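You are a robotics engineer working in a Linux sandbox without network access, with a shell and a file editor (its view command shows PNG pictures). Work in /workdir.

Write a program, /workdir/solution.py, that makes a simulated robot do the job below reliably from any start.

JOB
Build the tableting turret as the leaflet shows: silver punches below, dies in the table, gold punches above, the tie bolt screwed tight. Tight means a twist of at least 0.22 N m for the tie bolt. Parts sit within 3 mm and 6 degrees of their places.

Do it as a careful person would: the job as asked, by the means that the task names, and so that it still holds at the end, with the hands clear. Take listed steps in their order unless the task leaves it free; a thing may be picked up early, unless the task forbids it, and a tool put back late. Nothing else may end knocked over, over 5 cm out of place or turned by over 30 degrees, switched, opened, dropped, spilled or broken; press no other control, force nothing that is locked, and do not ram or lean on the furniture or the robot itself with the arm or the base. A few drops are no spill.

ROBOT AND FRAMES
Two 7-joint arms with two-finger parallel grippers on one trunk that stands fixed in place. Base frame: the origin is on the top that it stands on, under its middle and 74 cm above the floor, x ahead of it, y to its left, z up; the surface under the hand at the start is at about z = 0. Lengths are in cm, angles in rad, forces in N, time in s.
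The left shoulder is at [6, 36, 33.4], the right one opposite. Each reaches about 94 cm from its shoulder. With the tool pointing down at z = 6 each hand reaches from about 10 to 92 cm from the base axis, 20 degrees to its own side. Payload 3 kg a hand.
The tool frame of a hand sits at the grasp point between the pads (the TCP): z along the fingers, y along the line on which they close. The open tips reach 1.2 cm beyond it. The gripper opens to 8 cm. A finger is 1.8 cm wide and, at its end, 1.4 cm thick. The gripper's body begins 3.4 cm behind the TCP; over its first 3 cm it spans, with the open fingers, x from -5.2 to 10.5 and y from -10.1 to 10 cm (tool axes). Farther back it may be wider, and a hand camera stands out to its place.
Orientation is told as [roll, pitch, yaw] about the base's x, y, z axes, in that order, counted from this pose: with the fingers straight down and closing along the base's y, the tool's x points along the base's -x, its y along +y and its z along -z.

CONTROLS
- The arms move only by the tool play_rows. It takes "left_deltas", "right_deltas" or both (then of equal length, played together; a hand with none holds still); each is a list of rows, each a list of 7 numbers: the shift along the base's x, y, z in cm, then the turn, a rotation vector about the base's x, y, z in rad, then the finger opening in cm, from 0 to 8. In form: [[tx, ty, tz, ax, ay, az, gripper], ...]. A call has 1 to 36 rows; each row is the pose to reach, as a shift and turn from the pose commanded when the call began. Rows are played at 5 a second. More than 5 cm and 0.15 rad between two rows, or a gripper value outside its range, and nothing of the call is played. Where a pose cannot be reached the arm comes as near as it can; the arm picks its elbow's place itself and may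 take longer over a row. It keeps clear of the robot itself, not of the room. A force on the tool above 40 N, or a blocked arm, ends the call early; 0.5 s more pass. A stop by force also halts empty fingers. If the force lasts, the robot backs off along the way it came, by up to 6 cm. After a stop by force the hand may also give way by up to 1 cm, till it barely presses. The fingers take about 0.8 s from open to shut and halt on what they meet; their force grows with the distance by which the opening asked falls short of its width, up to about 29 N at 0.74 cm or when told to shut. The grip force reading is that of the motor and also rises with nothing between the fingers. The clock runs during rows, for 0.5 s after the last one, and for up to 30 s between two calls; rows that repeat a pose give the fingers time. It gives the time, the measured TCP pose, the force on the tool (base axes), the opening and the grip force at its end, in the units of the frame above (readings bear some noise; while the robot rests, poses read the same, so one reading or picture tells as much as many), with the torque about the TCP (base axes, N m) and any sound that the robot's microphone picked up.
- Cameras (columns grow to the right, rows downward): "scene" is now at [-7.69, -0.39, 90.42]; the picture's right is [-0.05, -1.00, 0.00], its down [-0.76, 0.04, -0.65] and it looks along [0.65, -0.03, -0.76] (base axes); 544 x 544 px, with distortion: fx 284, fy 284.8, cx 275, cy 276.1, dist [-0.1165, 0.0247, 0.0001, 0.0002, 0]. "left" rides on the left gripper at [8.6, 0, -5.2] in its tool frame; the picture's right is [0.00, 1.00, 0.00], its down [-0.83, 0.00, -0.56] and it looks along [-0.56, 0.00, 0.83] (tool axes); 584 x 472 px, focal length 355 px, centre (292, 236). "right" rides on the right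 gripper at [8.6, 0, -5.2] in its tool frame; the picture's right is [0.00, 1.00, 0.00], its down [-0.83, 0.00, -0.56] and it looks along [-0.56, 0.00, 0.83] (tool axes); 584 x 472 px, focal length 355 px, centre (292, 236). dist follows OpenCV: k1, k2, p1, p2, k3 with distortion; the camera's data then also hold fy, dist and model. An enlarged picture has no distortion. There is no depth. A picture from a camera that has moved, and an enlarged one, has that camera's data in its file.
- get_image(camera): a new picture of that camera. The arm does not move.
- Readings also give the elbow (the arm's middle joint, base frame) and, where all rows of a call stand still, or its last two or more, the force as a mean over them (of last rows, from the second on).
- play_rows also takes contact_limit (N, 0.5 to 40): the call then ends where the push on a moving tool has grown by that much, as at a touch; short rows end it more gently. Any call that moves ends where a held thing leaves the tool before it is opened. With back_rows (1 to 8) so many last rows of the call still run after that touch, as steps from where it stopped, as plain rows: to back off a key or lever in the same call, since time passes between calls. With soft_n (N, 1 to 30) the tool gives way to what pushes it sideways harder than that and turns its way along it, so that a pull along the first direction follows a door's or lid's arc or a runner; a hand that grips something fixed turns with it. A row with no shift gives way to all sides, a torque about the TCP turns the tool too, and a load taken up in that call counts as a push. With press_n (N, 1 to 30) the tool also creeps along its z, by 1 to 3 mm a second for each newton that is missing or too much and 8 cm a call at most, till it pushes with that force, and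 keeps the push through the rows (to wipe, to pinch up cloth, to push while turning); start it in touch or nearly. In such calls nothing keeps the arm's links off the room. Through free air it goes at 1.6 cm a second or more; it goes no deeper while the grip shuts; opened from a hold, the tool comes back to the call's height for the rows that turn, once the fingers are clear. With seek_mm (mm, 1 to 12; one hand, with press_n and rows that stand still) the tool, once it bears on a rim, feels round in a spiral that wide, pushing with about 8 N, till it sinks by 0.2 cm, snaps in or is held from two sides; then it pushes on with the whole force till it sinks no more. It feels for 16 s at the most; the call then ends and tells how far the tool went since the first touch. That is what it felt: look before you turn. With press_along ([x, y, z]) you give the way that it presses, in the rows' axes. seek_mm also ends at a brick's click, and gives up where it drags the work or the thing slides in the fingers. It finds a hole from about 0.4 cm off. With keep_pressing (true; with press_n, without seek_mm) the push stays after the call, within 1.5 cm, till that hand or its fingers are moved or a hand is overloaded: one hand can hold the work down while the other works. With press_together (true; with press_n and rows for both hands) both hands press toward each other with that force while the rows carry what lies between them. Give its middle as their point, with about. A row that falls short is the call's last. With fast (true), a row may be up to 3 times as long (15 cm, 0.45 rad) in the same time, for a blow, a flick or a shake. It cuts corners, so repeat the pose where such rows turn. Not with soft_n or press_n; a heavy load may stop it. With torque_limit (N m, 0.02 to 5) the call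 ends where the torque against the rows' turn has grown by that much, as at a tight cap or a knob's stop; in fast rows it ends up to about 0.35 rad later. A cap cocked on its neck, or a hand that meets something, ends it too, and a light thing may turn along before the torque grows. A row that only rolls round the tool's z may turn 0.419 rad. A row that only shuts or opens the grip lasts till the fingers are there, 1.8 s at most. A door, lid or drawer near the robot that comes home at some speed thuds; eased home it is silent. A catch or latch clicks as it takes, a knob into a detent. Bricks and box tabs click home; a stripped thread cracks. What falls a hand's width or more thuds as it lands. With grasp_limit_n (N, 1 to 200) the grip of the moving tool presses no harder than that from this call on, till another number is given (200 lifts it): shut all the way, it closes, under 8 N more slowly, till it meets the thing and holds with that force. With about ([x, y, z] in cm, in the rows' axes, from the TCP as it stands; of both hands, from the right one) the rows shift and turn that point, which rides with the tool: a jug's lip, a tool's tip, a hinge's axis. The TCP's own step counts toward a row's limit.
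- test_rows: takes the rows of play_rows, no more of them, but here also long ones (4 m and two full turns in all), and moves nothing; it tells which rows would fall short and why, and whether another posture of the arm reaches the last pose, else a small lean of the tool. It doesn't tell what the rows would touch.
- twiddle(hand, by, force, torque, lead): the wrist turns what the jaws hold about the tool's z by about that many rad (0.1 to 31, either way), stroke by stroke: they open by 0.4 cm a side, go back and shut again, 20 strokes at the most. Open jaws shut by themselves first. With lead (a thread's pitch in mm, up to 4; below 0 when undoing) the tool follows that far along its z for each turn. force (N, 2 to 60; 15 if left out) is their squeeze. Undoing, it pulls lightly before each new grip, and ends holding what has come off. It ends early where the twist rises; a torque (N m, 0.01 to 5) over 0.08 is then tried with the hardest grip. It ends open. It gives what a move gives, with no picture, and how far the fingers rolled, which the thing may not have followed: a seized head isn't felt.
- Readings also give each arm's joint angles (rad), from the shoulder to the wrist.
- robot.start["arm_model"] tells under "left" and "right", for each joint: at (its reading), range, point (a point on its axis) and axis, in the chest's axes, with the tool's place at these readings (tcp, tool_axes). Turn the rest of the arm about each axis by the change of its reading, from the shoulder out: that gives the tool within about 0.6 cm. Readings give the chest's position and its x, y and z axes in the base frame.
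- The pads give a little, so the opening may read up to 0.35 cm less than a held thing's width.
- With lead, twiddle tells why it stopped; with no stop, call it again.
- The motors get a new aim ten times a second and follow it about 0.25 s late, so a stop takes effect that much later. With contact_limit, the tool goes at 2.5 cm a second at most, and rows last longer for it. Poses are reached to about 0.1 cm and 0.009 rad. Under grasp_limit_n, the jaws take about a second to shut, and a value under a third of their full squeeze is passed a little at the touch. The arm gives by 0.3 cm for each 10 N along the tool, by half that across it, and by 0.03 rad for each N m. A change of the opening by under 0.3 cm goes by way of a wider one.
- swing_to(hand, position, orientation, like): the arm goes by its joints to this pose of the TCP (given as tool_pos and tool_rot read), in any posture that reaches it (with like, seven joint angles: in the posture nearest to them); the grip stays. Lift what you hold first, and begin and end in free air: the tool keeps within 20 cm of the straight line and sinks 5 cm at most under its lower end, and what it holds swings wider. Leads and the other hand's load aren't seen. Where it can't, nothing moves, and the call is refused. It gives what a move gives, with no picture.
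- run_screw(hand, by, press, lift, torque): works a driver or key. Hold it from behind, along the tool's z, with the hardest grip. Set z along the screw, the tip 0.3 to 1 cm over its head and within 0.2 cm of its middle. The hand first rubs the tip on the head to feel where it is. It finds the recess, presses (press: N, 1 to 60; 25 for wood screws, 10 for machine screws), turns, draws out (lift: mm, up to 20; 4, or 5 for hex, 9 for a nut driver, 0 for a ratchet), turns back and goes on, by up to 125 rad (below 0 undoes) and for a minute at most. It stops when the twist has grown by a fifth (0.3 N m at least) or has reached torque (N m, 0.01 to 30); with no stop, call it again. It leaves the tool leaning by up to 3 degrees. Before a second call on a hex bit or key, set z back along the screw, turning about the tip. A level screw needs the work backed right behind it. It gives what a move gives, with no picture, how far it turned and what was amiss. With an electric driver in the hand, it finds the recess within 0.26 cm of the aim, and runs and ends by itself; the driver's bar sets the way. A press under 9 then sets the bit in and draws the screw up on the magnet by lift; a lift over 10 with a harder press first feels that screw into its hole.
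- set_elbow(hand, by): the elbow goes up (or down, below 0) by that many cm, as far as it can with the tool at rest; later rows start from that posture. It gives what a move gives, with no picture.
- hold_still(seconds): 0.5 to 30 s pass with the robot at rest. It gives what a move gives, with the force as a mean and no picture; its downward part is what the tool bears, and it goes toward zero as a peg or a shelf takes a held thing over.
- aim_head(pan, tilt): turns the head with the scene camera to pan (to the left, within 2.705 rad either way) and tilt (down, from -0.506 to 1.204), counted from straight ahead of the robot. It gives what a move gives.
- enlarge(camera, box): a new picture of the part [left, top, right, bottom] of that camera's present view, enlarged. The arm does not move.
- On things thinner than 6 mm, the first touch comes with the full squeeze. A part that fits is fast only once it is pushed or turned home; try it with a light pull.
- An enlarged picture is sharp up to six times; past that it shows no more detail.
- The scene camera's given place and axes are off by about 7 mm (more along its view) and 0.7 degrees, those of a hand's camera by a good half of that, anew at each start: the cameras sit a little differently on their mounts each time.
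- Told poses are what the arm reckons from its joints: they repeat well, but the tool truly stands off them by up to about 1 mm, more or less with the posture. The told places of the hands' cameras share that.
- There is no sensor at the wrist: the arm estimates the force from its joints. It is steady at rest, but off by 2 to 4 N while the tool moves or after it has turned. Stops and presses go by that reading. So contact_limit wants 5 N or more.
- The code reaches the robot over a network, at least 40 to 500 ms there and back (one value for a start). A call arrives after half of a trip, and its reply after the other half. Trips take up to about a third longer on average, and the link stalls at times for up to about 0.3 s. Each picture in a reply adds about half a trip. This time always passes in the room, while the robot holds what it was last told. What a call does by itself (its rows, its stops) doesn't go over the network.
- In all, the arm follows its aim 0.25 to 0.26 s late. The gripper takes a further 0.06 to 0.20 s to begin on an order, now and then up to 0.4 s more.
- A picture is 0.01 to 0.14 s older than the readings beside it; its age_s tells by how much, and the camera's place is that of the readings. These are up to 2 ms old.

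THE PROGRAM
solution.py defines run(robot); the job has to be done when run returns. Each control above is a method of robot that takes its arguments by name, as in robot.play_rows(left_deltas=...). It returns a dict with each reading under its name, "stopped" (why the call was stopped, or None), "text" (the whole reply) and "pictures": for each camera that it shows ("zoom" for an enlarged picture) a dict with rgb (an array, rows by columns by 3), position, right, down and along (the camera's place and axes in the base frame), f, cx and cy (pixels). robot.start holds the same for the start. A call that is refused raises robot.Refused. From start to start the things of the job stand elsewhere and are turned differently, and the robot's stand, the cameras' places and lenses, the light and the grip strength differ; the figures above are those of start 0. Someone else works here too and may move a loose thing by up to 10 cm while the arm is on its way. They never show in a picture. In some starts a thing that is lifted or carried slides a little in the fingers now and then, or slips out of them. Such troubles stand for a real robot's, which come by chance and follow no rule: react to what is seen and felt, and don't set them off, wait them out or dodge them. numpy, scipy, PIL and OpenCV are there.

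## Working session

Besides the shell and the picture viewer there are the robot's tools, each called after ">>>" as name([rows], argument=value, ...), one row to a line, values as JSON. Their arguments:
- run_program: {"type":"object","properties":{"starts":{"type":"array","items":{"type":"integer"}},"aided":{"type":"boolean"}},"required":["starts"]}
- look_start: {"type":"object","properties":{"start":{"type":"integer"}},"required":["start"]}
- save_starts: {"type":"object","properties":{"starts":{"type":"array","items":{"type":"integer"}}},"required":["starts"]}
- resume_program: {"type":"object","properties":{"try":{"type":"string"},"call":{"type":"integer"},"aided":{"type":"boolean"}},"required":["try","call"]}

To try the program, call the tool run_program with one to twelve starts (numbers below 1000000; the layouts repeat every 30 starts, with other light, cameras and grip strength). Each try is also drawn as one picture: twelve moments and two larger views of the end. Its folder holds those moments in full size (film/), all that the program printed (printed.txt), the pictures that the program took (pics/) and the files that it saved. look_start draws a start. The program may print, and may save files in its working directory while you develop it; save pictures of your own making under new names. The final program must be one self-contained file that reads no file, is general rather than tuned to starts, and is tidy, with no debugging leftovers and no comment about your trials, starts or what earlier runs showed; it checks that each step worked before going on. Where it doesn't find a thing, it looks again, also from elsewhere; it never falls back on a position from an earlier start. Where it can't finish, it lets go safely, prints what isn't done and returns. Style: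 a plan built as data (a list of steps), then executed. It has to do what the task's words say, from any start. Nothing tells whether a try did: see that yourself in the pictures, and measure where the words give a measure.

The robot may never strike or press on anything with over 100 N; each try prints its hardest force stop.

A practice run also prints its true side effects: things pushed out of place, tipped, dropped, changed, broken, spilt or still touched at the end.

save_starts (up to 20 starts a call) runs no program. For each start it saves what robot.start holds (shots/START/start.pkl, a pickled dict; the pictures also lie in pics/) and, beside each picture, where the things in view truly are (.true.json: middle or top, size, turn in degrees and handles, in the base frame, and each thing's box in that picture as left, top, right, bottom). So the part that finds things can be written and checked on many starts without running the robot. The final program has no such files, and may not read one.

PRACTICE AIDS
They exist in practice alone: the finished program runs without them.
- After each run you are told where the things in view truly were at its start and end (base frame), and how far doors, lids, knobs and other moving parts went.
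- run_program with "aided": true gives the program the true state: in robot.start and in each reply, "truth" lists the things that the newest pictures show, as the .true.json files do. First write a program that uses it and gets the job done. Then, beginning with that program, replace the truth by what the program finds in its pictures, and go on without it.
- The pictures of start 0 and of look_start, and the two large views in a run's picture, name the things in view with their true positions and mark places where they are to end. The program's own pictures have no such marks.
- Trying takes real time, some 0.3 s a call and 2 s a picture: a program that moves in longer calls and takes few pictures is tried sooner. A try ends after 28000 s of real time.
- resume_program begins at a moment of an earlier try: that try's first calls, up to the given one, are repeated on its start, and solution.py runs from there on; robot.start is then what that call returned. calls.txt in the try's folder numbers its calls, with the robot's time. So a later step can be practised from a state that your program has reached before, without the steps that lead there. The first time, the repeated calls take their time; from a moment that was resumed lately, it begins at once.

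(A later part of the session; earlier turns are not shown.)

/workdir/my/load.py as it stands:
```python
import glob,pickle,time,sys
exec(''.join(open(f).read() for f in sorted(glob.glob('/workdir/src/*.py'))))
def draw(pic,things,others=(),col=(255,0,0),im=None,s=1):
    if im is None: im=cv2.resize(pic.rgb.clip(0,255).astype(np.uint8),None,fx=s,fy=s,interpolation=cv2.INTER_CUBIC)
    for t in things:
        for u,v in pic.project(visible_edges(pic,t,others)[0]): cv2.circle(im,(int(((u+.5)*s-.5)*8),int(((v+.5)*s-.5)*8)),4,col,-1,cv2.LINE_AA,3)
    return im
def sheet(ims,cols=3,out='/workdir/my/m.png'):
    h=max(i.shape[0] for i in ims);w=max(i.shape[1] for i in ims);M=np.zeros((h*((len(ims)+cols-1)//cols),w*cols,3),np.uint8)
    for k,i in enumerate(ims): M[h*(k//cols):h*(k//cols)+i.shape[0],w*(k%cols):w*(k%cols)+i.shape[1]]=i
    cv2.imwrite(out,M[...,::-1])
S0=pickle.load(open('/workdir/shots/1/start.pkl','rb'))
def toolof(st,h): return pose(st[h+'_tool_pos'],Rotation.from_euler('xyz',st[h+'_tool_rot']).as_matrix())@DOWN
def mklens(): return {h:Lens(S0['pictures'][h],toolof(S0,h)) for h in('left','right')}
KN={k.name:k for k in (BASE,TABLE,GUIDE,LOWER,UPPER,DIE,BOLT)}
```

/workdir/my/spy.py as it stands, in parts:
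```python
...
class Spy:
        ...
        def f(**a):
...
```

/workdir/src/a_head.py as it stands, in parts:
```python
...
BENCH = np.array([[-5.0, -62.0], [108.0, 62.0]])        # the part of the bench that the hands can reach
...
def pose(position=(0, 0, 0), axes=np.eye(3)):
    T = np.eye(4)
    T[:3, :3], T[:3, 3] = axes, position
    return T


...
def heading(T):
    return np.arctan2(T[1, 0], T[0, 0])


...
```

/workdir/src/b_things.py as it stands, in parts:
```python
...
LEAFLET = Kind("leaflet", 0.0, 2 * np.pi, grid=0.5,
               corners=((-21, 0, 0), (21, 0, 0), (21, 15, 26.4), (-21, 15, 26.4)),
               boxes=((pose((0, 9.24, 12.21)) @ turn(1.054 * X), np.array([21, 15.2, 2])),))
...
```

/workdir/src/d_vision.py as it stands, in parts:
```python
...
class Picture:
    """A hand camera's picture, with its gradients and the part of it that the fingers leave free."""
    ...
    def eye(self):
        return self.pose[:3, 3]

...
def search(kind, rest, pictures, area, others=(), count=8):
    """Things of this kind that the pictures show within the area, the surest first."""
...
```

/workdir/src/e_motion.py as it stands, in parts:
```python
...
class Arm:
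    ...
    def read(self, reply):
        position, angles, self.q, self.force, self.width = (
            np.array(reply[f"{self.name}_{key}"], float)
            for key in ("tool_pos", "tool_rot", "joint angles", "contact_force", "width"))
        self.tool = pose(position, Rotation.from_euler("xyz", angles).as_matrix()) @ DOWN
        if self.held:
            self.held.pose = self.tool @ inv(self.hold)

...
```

View /workdir/runs/012_start1/film.png

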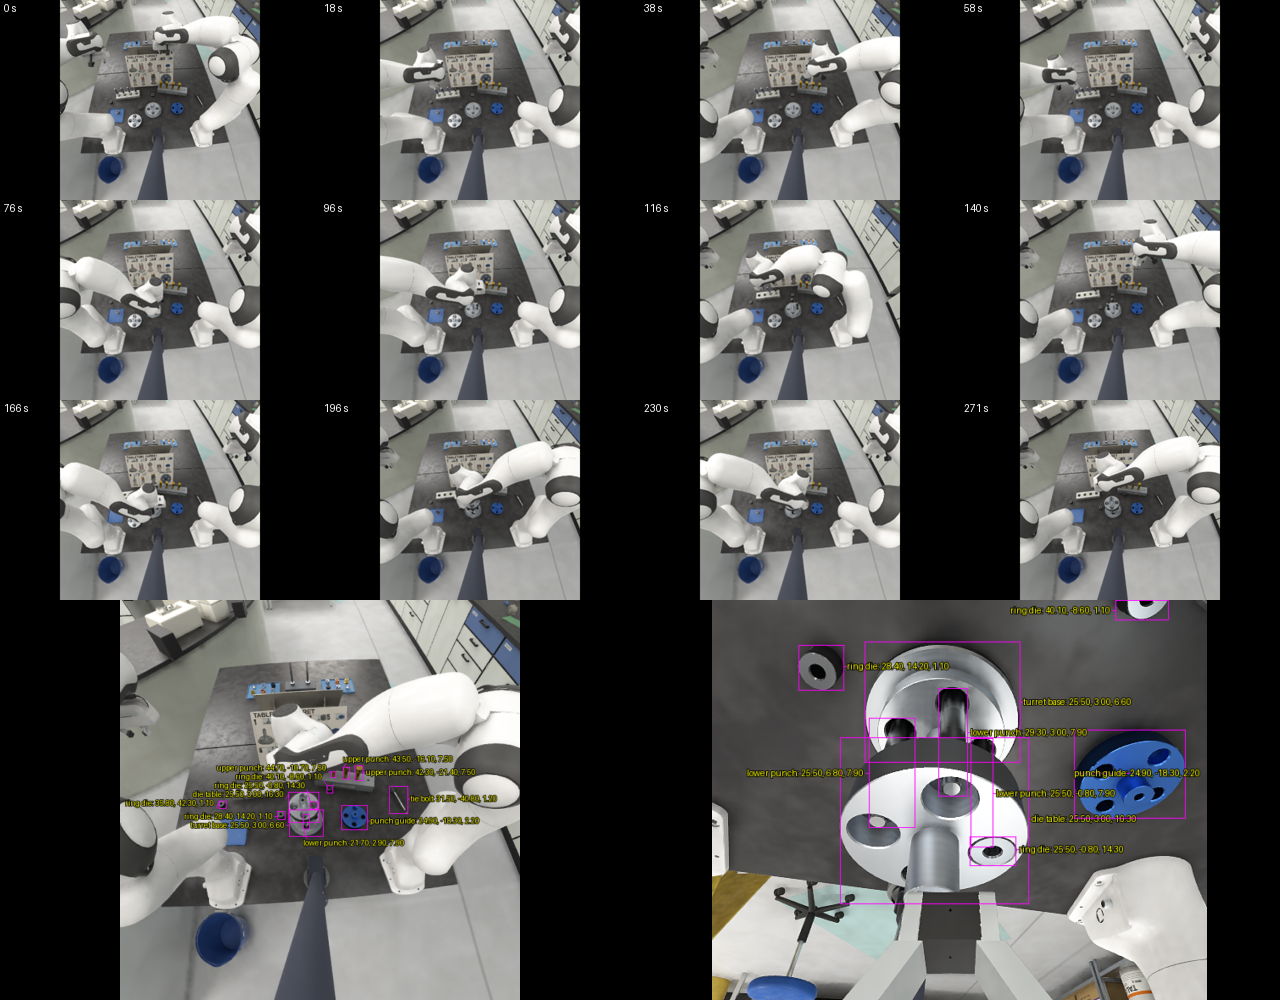

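>>> run_program(starts=[31,61], aided=true)

```text
start 31: the program crashed; ended at 135 s after 74 calls; force stops 0; side effects: none; picture: runs/013_start31/film.png
truly, at the start (base frame, cm): turret base middle [25.5, 3.0, 6.6], turned -90.0 degrees; die table middle [16.1, 18.7, 3.9], turned -91.0 degrees; punch guide middle [24.9, -18.3, 2.2], turned -100.0 degrees; lower punch middle [41.5, 34.3, 7.5], turned -87.0 degrees; ring die middle [40.2, 2.8, 1.1], turned 176.0 degrees; upper punch middle [45.9, -5.3, 7.5], turned -102.0 degrees; lower punch middle [41.8, 28.8, 7.5], turned -87.0 degrees; ring die middle [25.1, 34.6, 1.5], turned 137.0 degrees; upper punch middle [44.7, -10.7, 7.5], turned -102.0 degrees; lower punch middle [42.1, 23.4, 7.5], turned -87.0 degrees; ring die middle [28.4, 14.2, 1.1], turned 115.0 degrees; upper punch middle [43.5, -16.1, 7.5], turned -102.0 degrees; lower punch middle [42.5, 17.9, 7.5], turned -87.0 degrees; ring die middle [35.8, 42.3, 1.1], turned 82.0 degrees; upper punch middle [42.3, -21.4, 7.5], turned -102.0 degrees; tie bolt middle [31.5, -40.8, 1.2], turned 117.0 degrees
truly, at the end (base frame, cm): turret base middle [25.5, 3.0, 6.6], turned -90.0 degrees; die table middle [16.1, 18.7, 3.9], turned -91.0 degrees; punch guide middle [24.9, -18.3, 2.2], turned -100.0 degrees; lower punch middle [25.5, -0.8, 7.9], turned -44.0 degrees; ring die middle [40.2, 2.8, 1.1], turned 176.0 degrees; lower punch middle [29.3, 3.0, 7.9], turned -134.0 degrees; ring die middle [25.1, 34.6, 1.5], turned 137.0 degrees; lower punch middle [29.0, 20.0, 1.1], turned -85.0 degrees; ring die middle [28.4, 14.2, 1.1], turned 115.0 degrees; lower punch middle [42.5, 17.9, 7.5], turned -87.0 degrees; ring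 die middle [35.8, 42.3, 1.1], turned 82.0 degrees; tie bolt middle [31.5, -40.8, 1.2], turned 117.0 degrees; white punch block middle [42.0, 26.1, 1.5], turned -87.0 degrees; die tray middle [22.4, 36.2, 0.6], turned -92.0 degrees; grey punch block middle [43.5, -16.1, 2.7], turned -102.0 degrees; turret leaflet middle [60.9, 3.0, 13.3], turned -90.0 degrees
ce on the tool changed by as much as was asked; the commanded pose now lies on the row's line, as far along as the tool got ["stopped in row 6 (left hand): the force on the tool changed by as much as was asked; the commanded pose now lies on the row's line, as far along as the tool got"]
   60 110.4 down [29.13, 2.96, 13.7] err [0.0, -0.04, -0.0] [0.003, -0.002, 0.005] F [-0.2, -0.8, -2.9] w 1.08 35.3
   61 111.8 open [29.13, 2.96, 13.7] err [0.01, -0.05, -0.0] [0.003, -0.002, 0.005] F [-0.5, -0.3, -0.8] w 2.37 0.2
   62 113.4 back [29.12, 2.9, 20.7] err [0.0, 0.06, 0.01] [0.0, -0.002, -0.0] F [-2.0, -0.5, -0.9] w 2.37 0.0
   RESULT [29.13, 2.96, 7.87] ([29.3, 3.0, 7.9], -134.0, 0, [1.2, 14.5]) ([25.5, 3.0, 6.6], -90.0, 0, [0.0, 13.1])
lower punch
   right 0.96 0 9
   seen 0.88 [42.0, 23.46, 7.47] -87.0 ([42.1, 23.4, 7.5], -87.0, 0, [0.8, 14.1])
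   70 127.9 near [42.0, 23.46, 15.8] err [0.0, -0.02, 0.08] [0.0, 0.0, 0.0] F [-2.2, 1.0, 0.3] w 2.37 0.0
   71 129.7 at [42.0, 23.46, 13.3] err [-0.01, 0.01, 0.03] [0.0, 0.0, 0.0] F [0.1, -0.4, 0.3] w 2.37 0.0
   72 131.1 shut [42.0, 23.46, 13.3] err [0.02, -0.01, 0.05] [-0.001, -0.001, 0.0] F [0.5, -1.2, 0.6] w 1.08 34.9
   off [0.0, 0.03, -0.0]
   73 132.5 lift [42.0, 23.46, 16.8] err [0.02, -0.07, 0.01] [-0.001, 0.001, 0.0] F [-0.3, 0.1, -4.3] w 1.08 34.8
   put 0.08 3
      # 74 134.9 swing_to stopped (right hand): the held thing left the tool; the commanded pose is now the measured one ['stopped (right hand): the held thing left the tool; the commanded pose is now the measured one']
Traceback (most recent call last):
  File "solution.py", line 957, in run
    for t,s in zip(P[LOWER],STATIONS): install(t,pose(s+1.2*Z),base,2.4,3.5)
                                       ~~~~~~~^^^^^^^^^^^^^^^^^^^^^^^^^^^^^^
  File "solution.py", line 939, in install
    a.travel(q2[0,j,2]); say(a,'hover'); R.tag='hover '+k.name
    ~~~~~~~~^^^^^^^^^^^
  File "solution.py", line 761, in travel
    self.swing(posture)
    ~~~~~~~~~~^^^^^^^^^
  File "solution.py", line 750, in swing
    raise Trouble(f"the {self.name} arm was stopped on its way: {reply['stopped']}")
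<run_path>.Trouble: the right arm was stopped on its way: stopped (right hand): the held thing left the tool; the commanded pose is now the measured one

start 61: the program crashed; ended at 255 s after 163 calls; force stops 0; side effects: none; picture: runs/013_start61/film.png
truly, at the start (base frame, cm): turret base middle [25.5, 3.0, 6.6], turned -90.0 degrees; die table middle [16.1, 18.7, 3.9], turned -91.0 degrees; punch guide middle [24.9, -18.3, 2.2], turned -100.0 degrees; lower punch middle [41.5, 34.3, 7.5], turned -87.0 degrees; ring die middle [40.2, 2.8, 1.1], turned 176.0 degrees; upper punch middle [45.9, -5.3, 7.5], turned -102.0 degrees; lower punch middle [41.8, 28.8, 7.5], turned -87.0 degrees; ring die middle [25.1, 34.6, 1.5], turned 137.0 degrees; upper punch middle [44.7, -10.7, 7.5], turned -102.0 degrees; lower punch middle [42.1, 23.4, 7.5], turned -87.0 degrees; ring die middle [28.4, 14.2, 1.1], turned 115.0 degrees; upper punch middle [43.5, -16.1, 7.5], turned -102.0 degrees; lower punch middle [42.5, 17.9, 7.5], turned -87.0 degrees; ring die middle [35.8, 42.3, 1.1], turned 82.0 degrees; upper punch middle [42.3, -21.4, 7.5], turned -102.0 degrees; tie bolt middle [31.5, -40.8, 1.2], turned 117.0 degrees
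truly, at the end (base frame, cm): turret base middle [25.5, 3.0, 6.6], turned -90.0 degrees; die table middle [25.5, 3.0, 16.3], turned 0.0 degrees; punch guide middle [24.9, -18.3, 2.2], turned -100.0 degrees; lower punch middle [25.5, -0.8, 7.9], turned -134.0 degrees; ring die middle [25.5, -0.8, 14.3], turned 63.0 degrees; upper punch middle [45.9, -5.3, 7.5], turned -102.0 degrees; lower punch middle [29.3, 3.0, 7.9], turned 136.0 degrees; ring die middle [29.3, 3.0, 14.3], turned -162.0 degrees; lower punch middle [25.5, 6.8, 7.9], turned -135.0 degrees; ring die middle [28.4, 14.2, 1.1], turned 115.0 degrees; upper punch middle [43.5, -16.1, 7.5], turned -102.0 degrees; lower punch middle [21.7, 3.1, 7.9], turned 150.0 degrees; ring die middle [35.8, 42.3, 1.1], turned 82.0 degrees; upper punch middle [42.3, -21.4, 7.5], turned -102.0 degrees; tie bolt middle [31.5, -40.8, 1.2], turned 117.0 degrees; grey punch block middle [43.5, -16.1, 2.7], turned -102.0 degrees
.01, -0.03] [-0.001, -0.001, 0.0] F [-1.0, -0.3, -1.5] w 4.39 0.2
   RESULT [25.38, -0.69, 14.33] ([25.5, -0.8, 14.3], 63.0, 0, [13.2, 15.4]) ([25.5, 3.0, 6.6], -90.0, 0, [0.0, 13.1])
ring die
   right 3.36 2 2
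   seen 0.9 [25.29, 34.58, 1.51] 119.1 ([25.1, 34.6, 1.5], 137.0, 0, [0.4, 2.6])
   148 229.1 near [25.66, 34.36, 5.5] err [0.05, 0.04, 0.03] [-0.002, 0.001, -0.004] F [1.6, -2.1, -0.4] w 4.46 0.1
   149 230.6 at [25.29, 34.58, 3.04] err [0.0, -0.01, -0.05] [-0.0, -0.0, -0.004] F [-0.9, 1.5, -0.8] w 4.46 0.0
   150 232.3 shut [25.29, 34.58, 3.04] err [0.02, -0.0, 0.03] [-0.0, -0.0, -0.004] F [-1.3, 1.4, -1.8] w 2.92 38.0
   off [-0.02, 0.01, 0.0]
   151 233.5 lift [25.29, 34.58, 6.04] err [-0.03, 0.01, -0.02] [-0.0, -0.0, -0.004] F [-0.9, 1.2, -2.4] w 2.92 37.8
   put 0.4 18
   156 248.1 hover [29.18, 3.14, 22.11] err [-0.05, -0.05, -0.02] [-0.0, -0.004, -0.003] F [-1.1, 0.9, -1.5] w 2.92 37.8
   anchor 0.96 [0.24, -0.06, 0.1] [25.6, 3.05, 16.39] -90.3 ([25.5, 3.0, 16.3], 0.0, 0, [12.4, 20.1])
   held 0.96 [-0.03, -0.01, -0.0] [-0.009, 0.016, -0.0] [29.12, 3.08, 20.53] -180.0 ([29.1, 3.1, 20.5], -162.0, 0, [19.4, 21.6])
   158 249.6 entry [29.42, 3.04, 18.61] err [-0.02, -0.05, -0.02] [-0.0, -0.004, 0.005] F [-1.8, 0.4, -1.8] w 2.92 37.2
   159 251.3 in [29.42, 3.04, 15.89] err [-0.03, -0.04, 1.57] [-0.0, -0.004, 0.005] F [0.1, -0.3, -0.1] w 2.92 37.9
   160 252.3 down [29.42, 3.04, 15.89] err [-0.03, -0.03, 1.14] [-0.0, -0.004, 0.005] F [0.5, 0.0, -1.2] w 2.92 38.1
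   161 253.5 open [29.42, 3.04, 15.89] err [-0.03, -0.03, 1.12] [0.001, -0.003, -0.005] F [0.9, -1.3, -1.1] w 4.39 0.0
   162 254.8 back [30.47, 3.64, 23.88] err [-0.01, 0.04, 0.02] [-0.0, -0.004, -0.002] F [0.0, 0.9, -1.5] w 4.39 0.0
   RESULT [29.4, 3.03, 14.33] ([29.3, 3.0, 14.3], -162.0, 0, [13.2, 15.4]) ([25.5, 3.0, 6.6], -90.0, 0, [0.0, 13.1])
ring die
Traceback (most recent call last):
  File "solution.py", line 960, in run
    for t,s in zip(P[DIE],STATIONS): install(t,pose(s+13.22*Z),table,2.22,3)
                                     ~~~~~~~^^^^^^^^^^^^^^^^^^^^^^^^^^^^^^^^
  File "solution.py", line 923, in install
    cost,a,h,j,q=best; print('  ',a.name,round(cost,2),HOLDS[k].index(h),j)
    ^^^^^^^^^^^^
ValueError: not enough values to unpack (expected 5, got 1)
```

```bash
cd /workdir; grep -ho '{"name": "\(turret leaflet\|die tray\|[a-z]* punch block\|[^"]*leaflet\)"[^}]*}' shots/*/pics/*.true.json | cut -c1-140 | sort | uniq | awk -F'"' '{c[$4]++; if(c[$4]<=2 || $4 ~ /leaflet/) print}' | cut -c1-110 | uniq | head -50; cat shots/*/pics/*.true.json | grep -o '"name": "[^"]*"' | sort | uniq -c
cat > my/t5.py <<'E'
exec(open('/workdir/my/load.py').read())
ims=[]
for run in sorted(glob.glob('runs/00[78]*')):
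    D=pickle.load(open(run+'/log.pkl','rb'));ln=mklens()
    P=[(e['tag'],Picture(e['pic'],ln[e['cam']],8)) for e in D['log'] if e['cam']!='scene']
    mid=[p for t,p in P if t=='mid']
    print(run);W=[]
    for k in (LEAFLET,LOWER_RACK,UPPER_RACK):
      for ps in ([mid] if k is LEAFLET else [[p] for p in mid]):
        t=time.time();f=search(k,np.eye(4),ps,BENCH,count=8);print(' ',k.name,round(time.time()-t,1),[(x.pose[:2,3].round(1).tolist(),round(np.degrees(heading(x.pose))),round(float(x.support),2)) for x in f[:3]]);W+=f[:1]
    ims+=[cv2.resize(draw(p,W,[]),None,fx=.7,fy=.7) for p in mid]
sheet(ims,4)
E
python my/t5.py
```

```text
{"name": "turret leaflet", "centre": [60.9, 3.0, 13.3], "size": [42.0, 19.3, 26.5], "yaw": -90.0, "tilt": 0, "
     90 "name": "die table"
    360 "name": "lower punch"
     90 "name": "punch guide"
    357 "name": "ring die"
     90 "name": "tie bolt"
     90 "name": "turret base"
      3 "name": "turret leaflet"
    360 "name": "upper punch"
runs/007_start14
  leaflet 0.7 [([61.6, -54.3], 0, 1.0), ([47.7, -2.5], -83, 0.83), ([72.6, 39.1], -90, 0.62)]
  lower punch block 0.4 [([39.0, 27.0], 87, 0.83), ([39.3, 32.5], 87, 0.59), ([38.7, 21.5], 87, 0.58)]
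  lower punch block 0.3 [([39.3, -7.5], 88, 0.64), ([39.1, -13.0], 88, 0.56), ([52.5, -11.7], 97, 0.48)]
  upper punch block 0.5 [([40.0, 29.1], 86, 0.59), ([39.9, 29.0], -95, 0.58), ([39.6, 23.7], -93, 0.57)]
  upper punch block 0.5 [([39.7, -11.0], -92, 0.79), ([39.7, -11.0], 88, 0.67), ([39.8, -5.6], -92, 0.54)]
runs/007_start8
  leaflet 0.4 [([68.0, 54.4], 180, 1.0), ([48.9, 54.5], 180, 0.99), ([48.5, -2.9], 90, 0.85)]
  lower punch block 0.2 [([61.2, 16.5], 90, 0.64), ([61.0, 4.5], 90, 0.61), ([45.4, 4.3], 90, 0.5)]
  lower punch block 0.3 [([62.0, -26.8], 89, 0.87), ([61.9, -32.3], 89, 0.62), ([62.2, -21.3], 89, 0.6)]
  upper punch block 0.5 [([60.7, 13.8], -90, 0.77), ([60.7, -2.7], -90, 0.63), ([60.7, -2.6], 90, 0.61)]
  upper punch block 0.5 [([61.5, -29.4], -91, 0.67), ([61.4, -29.1], 88, 0.62), ([61.6, -23.2], 88, 0.59)]
runs/008_start11
  leaflet 0.4 [([47.6, 54.9], 180, 0.99), ([18.1, -2.3], -90, 0.92), ([48.4, -2.9], 90, 0.74)]
  lower punch block 0.2 [([56.0, -20.7], 101, 0.8), ([62.0, 13.6], 88, 0.65), ([54.9, -15.2], 101, 0.6)]
  lower punch block 0.3 [([56.4, -20.8], 101, 0.89), ([57.5, -26.3], 101, 0.63), ([55.4, -15.4], 101, 0.62)]
  upper punch block 0.5 [([61.7, 17.0], 87, 0.89), ([61.7, 17.0], -93, 0.77), ([56.5, -21.9], 101, 0.7)]
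  upper punch block 0.6 [([56.9, -24.0], -78, 0.73), ([55.6, -18.1], 101, 0.67), ([55.6, -18.2], -79, 0.66)]
runs/008_start19
  leaflet 0.4 [([51.9, -54.5], -1, 0.99), ([51.0, 3.1], -89, 0.72), ([72.8, -39.1], -90, 0.71)]
  lower punch block 0.2 [([42.5, 13.8], 90, 0.89), ([42.5, 19.3], 90, 0.63), ([42.5, 8.3], 90, 0.61)]
  lower punch block 0.3 [([43.4, 14.3], 90, 0.85), ([43.5, 19.8], 90, 0.75), ([43.4, 8.8], 90, 0.61)]
  upper punch block 0.7 [([43.1, 17.2], 90, 0.63), ([42.9, 10.8], -91, 0.59), ([43.1, 16.8], -90, 0.58)]
  upper punch block 0.5 [([43.8, 14.9], -89, 0.79), ([35.9, -19.6], -79, 0.78), ([43.8, 15.9], 91, 0.78)]
runs/008_start24
  leaflet 0.4 [([48.6, -55.1], 0, 0.99), ([53.1, -55.1], 0, 0.98), ([72.5, -39.4], -91, 0.73)]
  lower punch block 0.2 [([43.5, 20.3], 105, 0.9), ([42.0, 25.6], 105, 0.65), ([44.9, 15.0], 105, 0.62)]
  lower punch block 0.2 [([42.3, 20.0], 105, 0.87), ([43.8, 14.6], 105, 0.6), ([38.4, -10.9], 90, 0.54)]
  upper punch block 0.5 [([43.3, 23.0], 105, 0.65), ([44.7, 17.6], -75, 0.63), ([43.3, 22.9], -75, 0.62)]
  upper punch block 0.5 [([38.9, -14.4], -90, 0.8), ([38.9, -14.4], 90, 0.67), ([38.9, -19.9], -90, 0.5)]
runs/008_start3
  leaflet 0.4 [([48.6, 54.9], 180, 1.0), ([48.7, -2.5], 90, 0.95), ([18.6, -2.0], -90, 0.91)]
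  lower punch block 0.3 [([56.3, -20.0], 80, 0.8), ([57.3, -14.6], 80, 0.66), ([66.5, 12.2], 83, 0.58)]
  lower punch block 0.2 [([56.9, -20.1], 80, 0.89), ([55.9, -25.5], 80, 0.63), ([57.8, -14.6], 80, 0.6)]
  upper punch block 0.5 [([66.3, 15.6], 83, 0.78), ([66.3, 15.6], -97, 0.67), ([65.6, 10.2], 83, 0.52)]
  upper punch block 0.5 [([56.1, -23.2], -99, 0.68), ([56.2, -23.2], 81, 0.66), ([57.3, -16.9], 79, 0.64)]
runs/008_start4
  leaflet 0.4 [([47.9, 55.2], 180, 0.99), ([50.5, -0.4], 91, 0.79), ([27.2, -44.8], 90, 0.65)]
  lower punch block 0.2 [([61.8, 12.0], 87, 0.59), ([62.1, 17.8], 87, 0.54), ([46.4, 7.9], 92, 0.48)]
  lower punch block 0.2 [([60.7, -24.6], 88, 0.89), ([60.5, -30.1], 88, 0.64), ([60.8, -19.1], 89, 0.61)]
  upper punch block 0.5 [([61.7, 15.6], 87, 0.86), ([61.7, 15.6], -93, 0.74), ([61.9, 21.1], 87, 0.56)]
  upper punch block 0.5 [([60.4, -21.5], 88, 0.63), ([60.2, -27.6], -91, 0.61), ([60.3, -27.6], 89, 0.59)]
runs/008_start9
  leaflet 0.4 [([57.6, 54.3], -180, 1.0), ([45.4, 54.3], -180, 0.99), ([49.1, -2.8], 90, 0.69)]
  lower punch block 0.2 [([59.3, 11.6], 86, 0.65), ([45.5, 4.0], 90, 0.48), ([59.4, 16.2], 87, 0.48)]
  lower punch block 0.2 [([58.2, -17.8], 65, 0.88), ([59.3, 7.5], 86, 0.74), ([55.9, -22.8], 65, 0.61)]
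  upper punch block 0.5 [([59.0, 14.4], 86, 0.57), ([59.0, 14.4], -94, 0.52), ([59.4, 19.9], 86, 0.41)]
  upper punch block 0.5 [([59.3, -15.2], 64, 0.65), ([59.2, -15.2], -116, 0.64), ([56.4, -20.9], -115, 0.58)]
```

View /workdir/my/m.png

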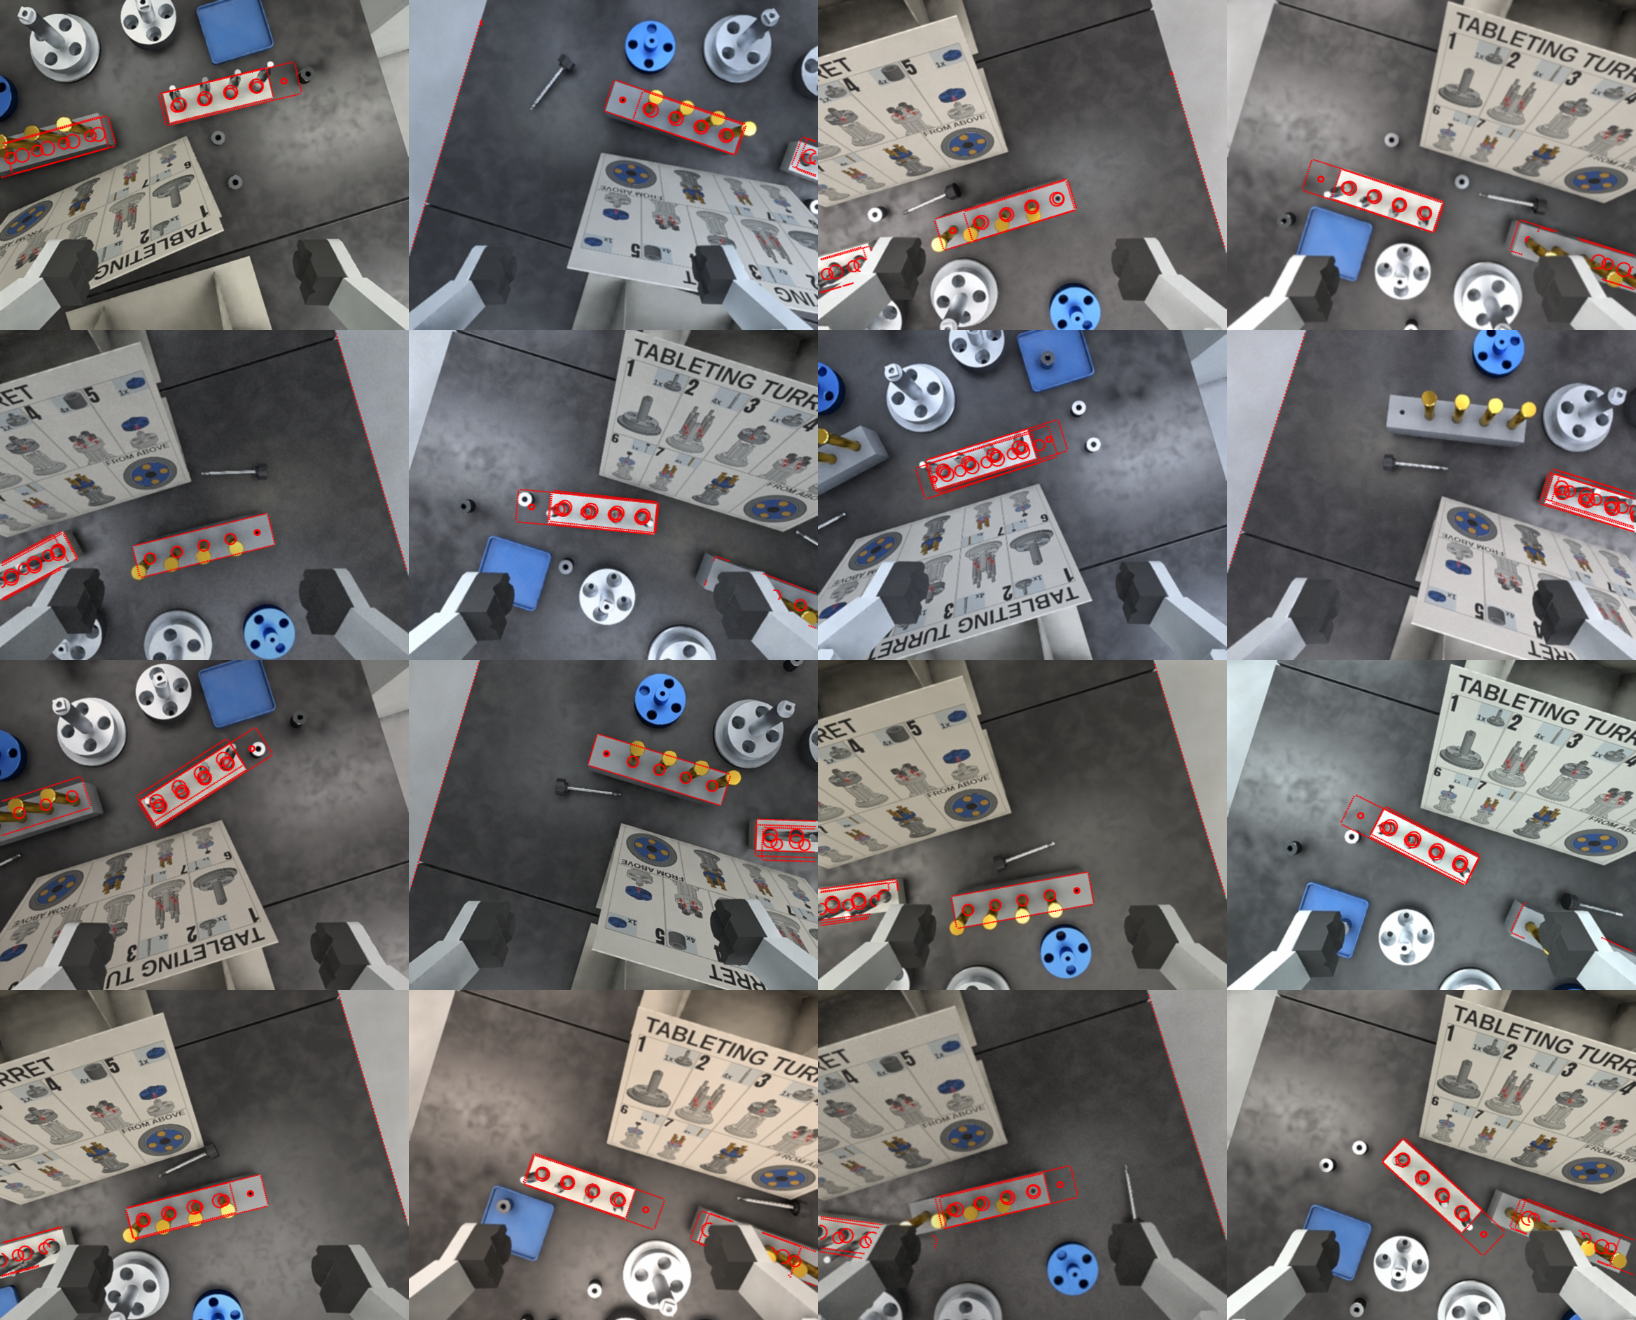

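```bash
cd /workdir && ls src my && cat src/a_head.py src/b_things.py
```

```text
my:
build.sh
e1.py
e2.py
geo.pkl
geo.py
k.py
load.py
m.png
mock.py
mont.py
sheet0.png
sheet12.png
sheet18.png
sheet24.png
sheet6.png
spy.py
survey.py
survey.txt
t1.py
t2.py
t3.py
t4.py
t5.py
xlib.py

src:
a_head.py
b_things.py
c_kin.py
d_vision.py
e_motion.py
f_grasp.py
"""Builds the tableting turret: lower punches, die table, dies, guide, tie bolt, upper punches.

Lengths are in cm and angles in rad. A pose is a 4 x 4 matrix in the base frame. A part's own
frame stands at the middle of its underside, with z up as it sits in the finished turret.
"""
from dataclasses import dataclass, field

import cv2
import numpy as np
from scipy import fft, ndimage
from scipy.sparse import csgraph
from scipy.spatial.transform import Rotation

X, Y, Z = np.eye(3)
QUARTER = np.pi / 2
BENCH = np.array([[-5.0, -62.0], [108.0, 62.0]])        # the part of the bench that the hands can reach


class Trouble(Exception):
    """A step did not work out and may be tried again."""


# ---------------------------------------------------------------- poses

def unit(v):
    return v / np.maximum(np.linalg.norm(v, axis=-1, keepdims=True), 1e-12)


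def pose(position=(0, 0, 0), axes=np.eye(3)):
    T = np.eye(4)
    T[:3, :3], T[:3, 3] = axes, position
    return T


def turn(rotvec):
    return pose(axes=Rotation.from_rotvec(rotvec).as_matrix())


def rotvec(T):
    return Rotation.from_matrix(T[:3, :3]).as_rotvec()


def apply(T, points):
    """Points (n x 3) carried by one pose or by a stack of poses."""
    return np.asarray(points, float) @ np.swapaxes(T[..., :3, :3], -1, -2) + T[..., None, :3, 3]


def heading(T):
    return np.arctan2(T[1, 0], T[0, 0])


def roll_pitch_yaw(T):
    level = turn(-heading(T) * Z) @ T
    return [float(a) for a in (np.arctan2(-level[1, 2], level[1, 1]), np.arctan2(-level[2, 0], level[0, 0]), heading(T))]


def lean(T):
    return np.arccos(np.clip(T[2, 2], -1, 1))


def wrap(angle, period=2 * np.pi):
    return (angle + period / 2) % period - period / 2


def around(count):
    return np.arange(count) * 2 * np.pi / count


inv = np.linalg.inv
norm = np.linalg.norm
DOWN = pose(axes=np.diag([-1.0, 1.0, -1.0]))


# ---------------------------------------------------------------- the things of the job

PITCH_RADIUS = 3.8          # the four stations stand on this circle
RACK_PITCH = 5.5
PUNCH_LENGTH = 13.34
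STATIONS = [PITCH_RADIUS * np.array([np.cos(a), np.sin(a), 0]) for a in around(4)]


@dataclass(eq=False)
class Kind:
    """The shape of a thing, and the edges by which it is found."""
    name: str
    face: float                 # height of the face that shows best from above
    period: float = 0.0         # turn about z after which it looks the same; 0 if it is round
    stack: tuple = ()           # round sections: radius, bottom, top
    boxes: tuple = ()           # square sections: pose, half sizes
    rings: tuple = ()           # round edges: x, y, z, radius
    corners: tuple = ()         # a closed run of straight edges
    sides: tuple = ()           # round sections whose outline shows
    hue: str = "grey"
    grid: float = 0.14          # cell size for searching

    def __post_init__(self):
        points, ways = [np.empty((0, 3))], [np.empty((0, 3))]
        for x, y, z, radius in self.rings:
            a = around(int(20 + 10 * radius))
            points.append(np.c_[x + radius * np.cos(a), y + radius * np.sin(a), z + 0 * a])
            ways.append(np.c_[-np.sin(a), np.cos(a), 0 * a])
        for a, b in zip(self.corners, np.roll(self.corners, -1, axis=0)):
            points.append(np.linspace(a, b, int(norm(b - a) * 2.5))[1:-1])
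            ways.append(unit(b - a) + 0 * points[-1])
        self.points, self.ways = np.vstack(points), np.vstack(ways)
        self.height = self.stack[-1][2] if self.stack else self.face
        self.radius = max([r for r, _, _ in self.stack] + [norm(T[:3, 3]) + norm(half) for T, half in self.boxes])
        self.size = np.hypot(self.radius, self.height / 2)
        self.balls = np.array([ball for section in self.stack for ball in fill(*section)]).reshape(-1, 4)


def fill(radius, bottom, top):
    """Balls (x, y, z, radius) that stand for a round section."""
    r = min(radius, (top - bottom) / 2)
    return [((radius - r) * np.cos(a), (radius - r) * np.sin(a), z, r)
            for z in np.linspace(bottom + r, top - r, int(np.ceil((top - bottom - 2 * r) / 1.3 + 0.99)))
            for a in around(1 if r == radius else int(4 + 2 * radius))]


def stations(z, radius):
    return tuple((x, y, z, radius) for x, y, _ in STATIONS)


def block(name, length, width, height, **more):
    half = np.array([length, width, height]) / 2
    corners = [(x * half[0], y * half[1], height) for x, y in ((1, 1), (-1, 1), (-1, -1), (1, -1))]
    return Kind(name, height, boxes=((pose(half[2] * Z), half),), corners=corners, grid=0.3, **more)


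BASE = Kind("turret base", 3.6, QUARTER, grid=0.2,
            stack=((7.5, 0, 1.2), (5.8, 1.2, 3.6), (1.5, 3.6, 12.44), (1.2, 12.44, 13.14)),
            rings=((0, 0, 1.2, 7.37), (0, 0, 3.6, 5.75), (0, 0, 12.44, 1.5), (0, 0, 13.14, 0.54))
            + stations(3.6, 1.42))
TABLE = Kind("die table", 3.0, QUARTER, grid=0.2,
             stack=((5.8, 0, 3.0), (1.5, 3.0, 7.0), (1.2, 7.0, 7.7)),
             rings=((0, 0, 3.0, 5.75), (0, 0, 7.0, 1.46), (0, 0, 7.65, 0.49)) + stations(3.0, 1.6))
GUIDE = Kind("punch guide", 2.2, QUARTER, hue="blue", grid=0.2,
             stack=((5.4, 0, 2.2), (1.5, 2.2, 4.4)),
             rings=((0, 0, 2.2, 5.36), (0, 0, 4.4, 1.46), (0, 0, 4.35, 0.48)) + stations(2.15, 1.05))
LOWER = Kind("lower punch", PUNCH_LENGTH,
             stack=((1.27, 0, 0.7), (0.95, 0.7, 10.7), (0.5, 10.7, PUNCH_LENGTH)),
             rings=((0, 0, PUNCH_LENGTH - 0.03, 0.47),),
             sides=((0.95, 1.5, 10.0), (0.5, 11.3, 13.2)))
UPPER = Kind("upper punch", PUNCH_LENGTH, hue="gold",
             stack=((0.5, 0, 2.6), (0.95, 2.6, 12.6), (1.27, 12.6, PUNCH_LENGTH)),
             rings=((0, 0, PUNCH_LENGTH - 0.08, 1.2),),
             sides=((0.95, 3.4, 11.9), (0.5, 0.2, 2.0)))
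DIE = Kind("ring die", 2.22, grid=0.12,
           stack=((1.51, 0, 2.22),), rings=((0, 0, 2.22, 1.46), (0, 0, 2.22, 0.57)), sides=((1.51, 0.2, 2.0),))
BOLT = Kind("tie bolt", 13.7,
            stack=((0.4, 0, 11.25), (1.08, 11.25, 11.9), (1.8, 11.9, 13.7)),
            rings=((0, 0, 13.65, 1.72), (0, 0, 11.95, 1.72), (0, 0, 11.25, 1.05), (0, 0, 11.2, 0.4), (0, 0, 0, 0.3)),
            sides=((0.37, 0.2, 11.2), (1.75, 12.0, 13.6)))
LOWER_SLOTS = (np.arange(4) - 1.5) * RACK_PITCH
UPPER_SLOTS = (np.arange(4) - 2) * RACK_PITCH
LOWER_RACK = block("lower punch block", 22.4, 6.5, 3.0, period=np.pi,
                   rings=tuple((x, 0, 3.0, 1.42) for x in LOWER_SLOTS))
UPPER_RACK = block("upper punch block", 27.8, 6.5, 5.35, period=2 * np.pi,
                   rings=tuple((x, 0, 5.35, 1.08) for x in UPPER_SLOTS) + ((2 * RACK_PITCH, 0, 5.35, 0.52),))
TRAY = block("tray", 14.0, 13.0, 1.0, period=np.pi, hue="blue")
LEAFLET = Kind("leaflet", 0.0, 2 * np.pi, grid=0.5,
               corners=((-21, 0, 0), (21, 0, 0), (21, 15, 26.4), (-21, 15, 26.4)),
               boxes=((pose((0, 9.24, 12.21)) @ turn(1.054 * X), np.array([21, 15.2, 2])),))
BEHIND_LEAFLET = Kind("what the leaflet hides", 0.0, boxes=((pose((0, 27, 13)), np.array([24, 11, 13])),))
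POLE = Kind("head pole", 0.0, stack=((5.2, 0, 5),),
            boxes=((pose((-4, 0, 7)), np.array([9.5, 3.8, 3])),
                   (pose((-5, 0, 50)) @ turn(-0.056 * Y), np.array([3.4, 3.4, 48]))))
PEDESTAL = Kind("arm pedestal", 0.0, stack=((10.2, 0, 14), (9, 14, 39)),
                boxes=((pose((-5, 0, 0)), np.array([9, 11, 3])), (pose((-6, 0, 5)), np.array([8, 10, 5]))))


@dataclass(eq=False)
class Thing:
    kind: Kind
    pose: np.ndarray
    support: float = 0.0        # how well the last picture bore it out, up to 1

    @property
    def middle(self):
        return apply(self.pose, [self.kind.height / 2 * Z])[0]

    @property
    def upright(self):
        return lean(self.pose) < 0.25

    def edges(self, eye):
        """Points on the edges and outline that may show from the eye, and the edges' directions."""
        points, ways = [self.kind.points], [self.kind.ways]
        to_eye = apply(inv(self.pose), [eye])[0] * [1, 1, 0]
        for radius, bottom, top in self.kind.sides:
            share = radius / max(norm(to_eye), 1e-6)
            if share < 0.5:
                heights = np.linspace(bottom, top, int(4 + 4 * (top - bottom)))[:, None] * Z
                for side in np.array([-1, 1]) * np.sqrt(1 - share ** 2):
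                    points.append(heights + radius * (share * unit(to_eye) + side * np.cross(Z, unit(to_eye))))
                    ways.append(Z + 0 * heights)
        return apply(self.pose, np.vstack(points)), np.vstack(ways) @ self.pose[:3, :3].T

    def hides(self, points, eye, grow):
        """Which points lie behind this thing, grown by so much, as seen from the eye."""
        back = inv(self.pose)
        hidden = np.zeros(len(points), bool)
        start = apply(back, points)
        way = apply(back, [eye]) - start + 1e-9
        a, b = (way[:, :2] ** 2).sum(1), (start[:, :2] * way[:, :2]).sum(1)
        for radius, bottom, top in self.kind.stack:
            root = np.sqrt(np.maximum(0, b * b - a * ((start[:, :2] ** 2).sum(1) - (radius + grow) ** 2)))
            ends = (np.array([[bottom - grow], [top + grow]]) - start[:, 2]) / way[:, 2]
            hidden |= np.maximum((-b - root) / a, ends.min(0)).clip(0) < np.minimum((-b + root) / a, ends.max(0))
        for place, half in self.kind.boxes:
            start = apply(inv(place) @ back, points)
            way = apply(inv(place) @ back, [eye]) - start + 1e-9
            ends = (np.array([-half - grow, half + grow])[:, None] - start) / way
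            hidden |= ends.min(0).max(1).clip(0) < ends.max(0).min(1).clip(None, 1)
        return hidden

    def distance(self, points):
        """Signed distance of points from the thing's surface."""
        local = apply(inv(self.pose), points)
        away = np.hypot(local[..., 0], local[..., 1])
        outs = [np.stack([away - r, np.abs(local[..., 2] - (a + b) / 2) - (b - a) / 2], -1)
                for r, a, b in self.kind.stack]
        outs += [np.abs(apply(inv(place), local)) - half for place, half in self.kind.boxes]
        return np.min([norm(out.clip(0), axis=-1) + out.max(-1).clip(None, 0) for out in outs], axis=0)


def lying(kind):
    """The pose in which a rod or a die rests on its side, its middle over the origin."""
    rims = np.array([(radius, z) for radius, bottom, top in kind.stack for z in (bottom, top)])
    slopes = np.linspace(-0.2, 0.2, 401)[:, None]
    heights = (rims[:, 0] * np.cos(slopes) - (rims[:, 1] - kind.height / 2) * np.sin(slopes)).max(1)
    return pose(heights.min() * Z) @ turn((QUARTER - slopes[heights.argmin(), 0]) * Y) @ pose(-kind.height / 2 * Z)
```

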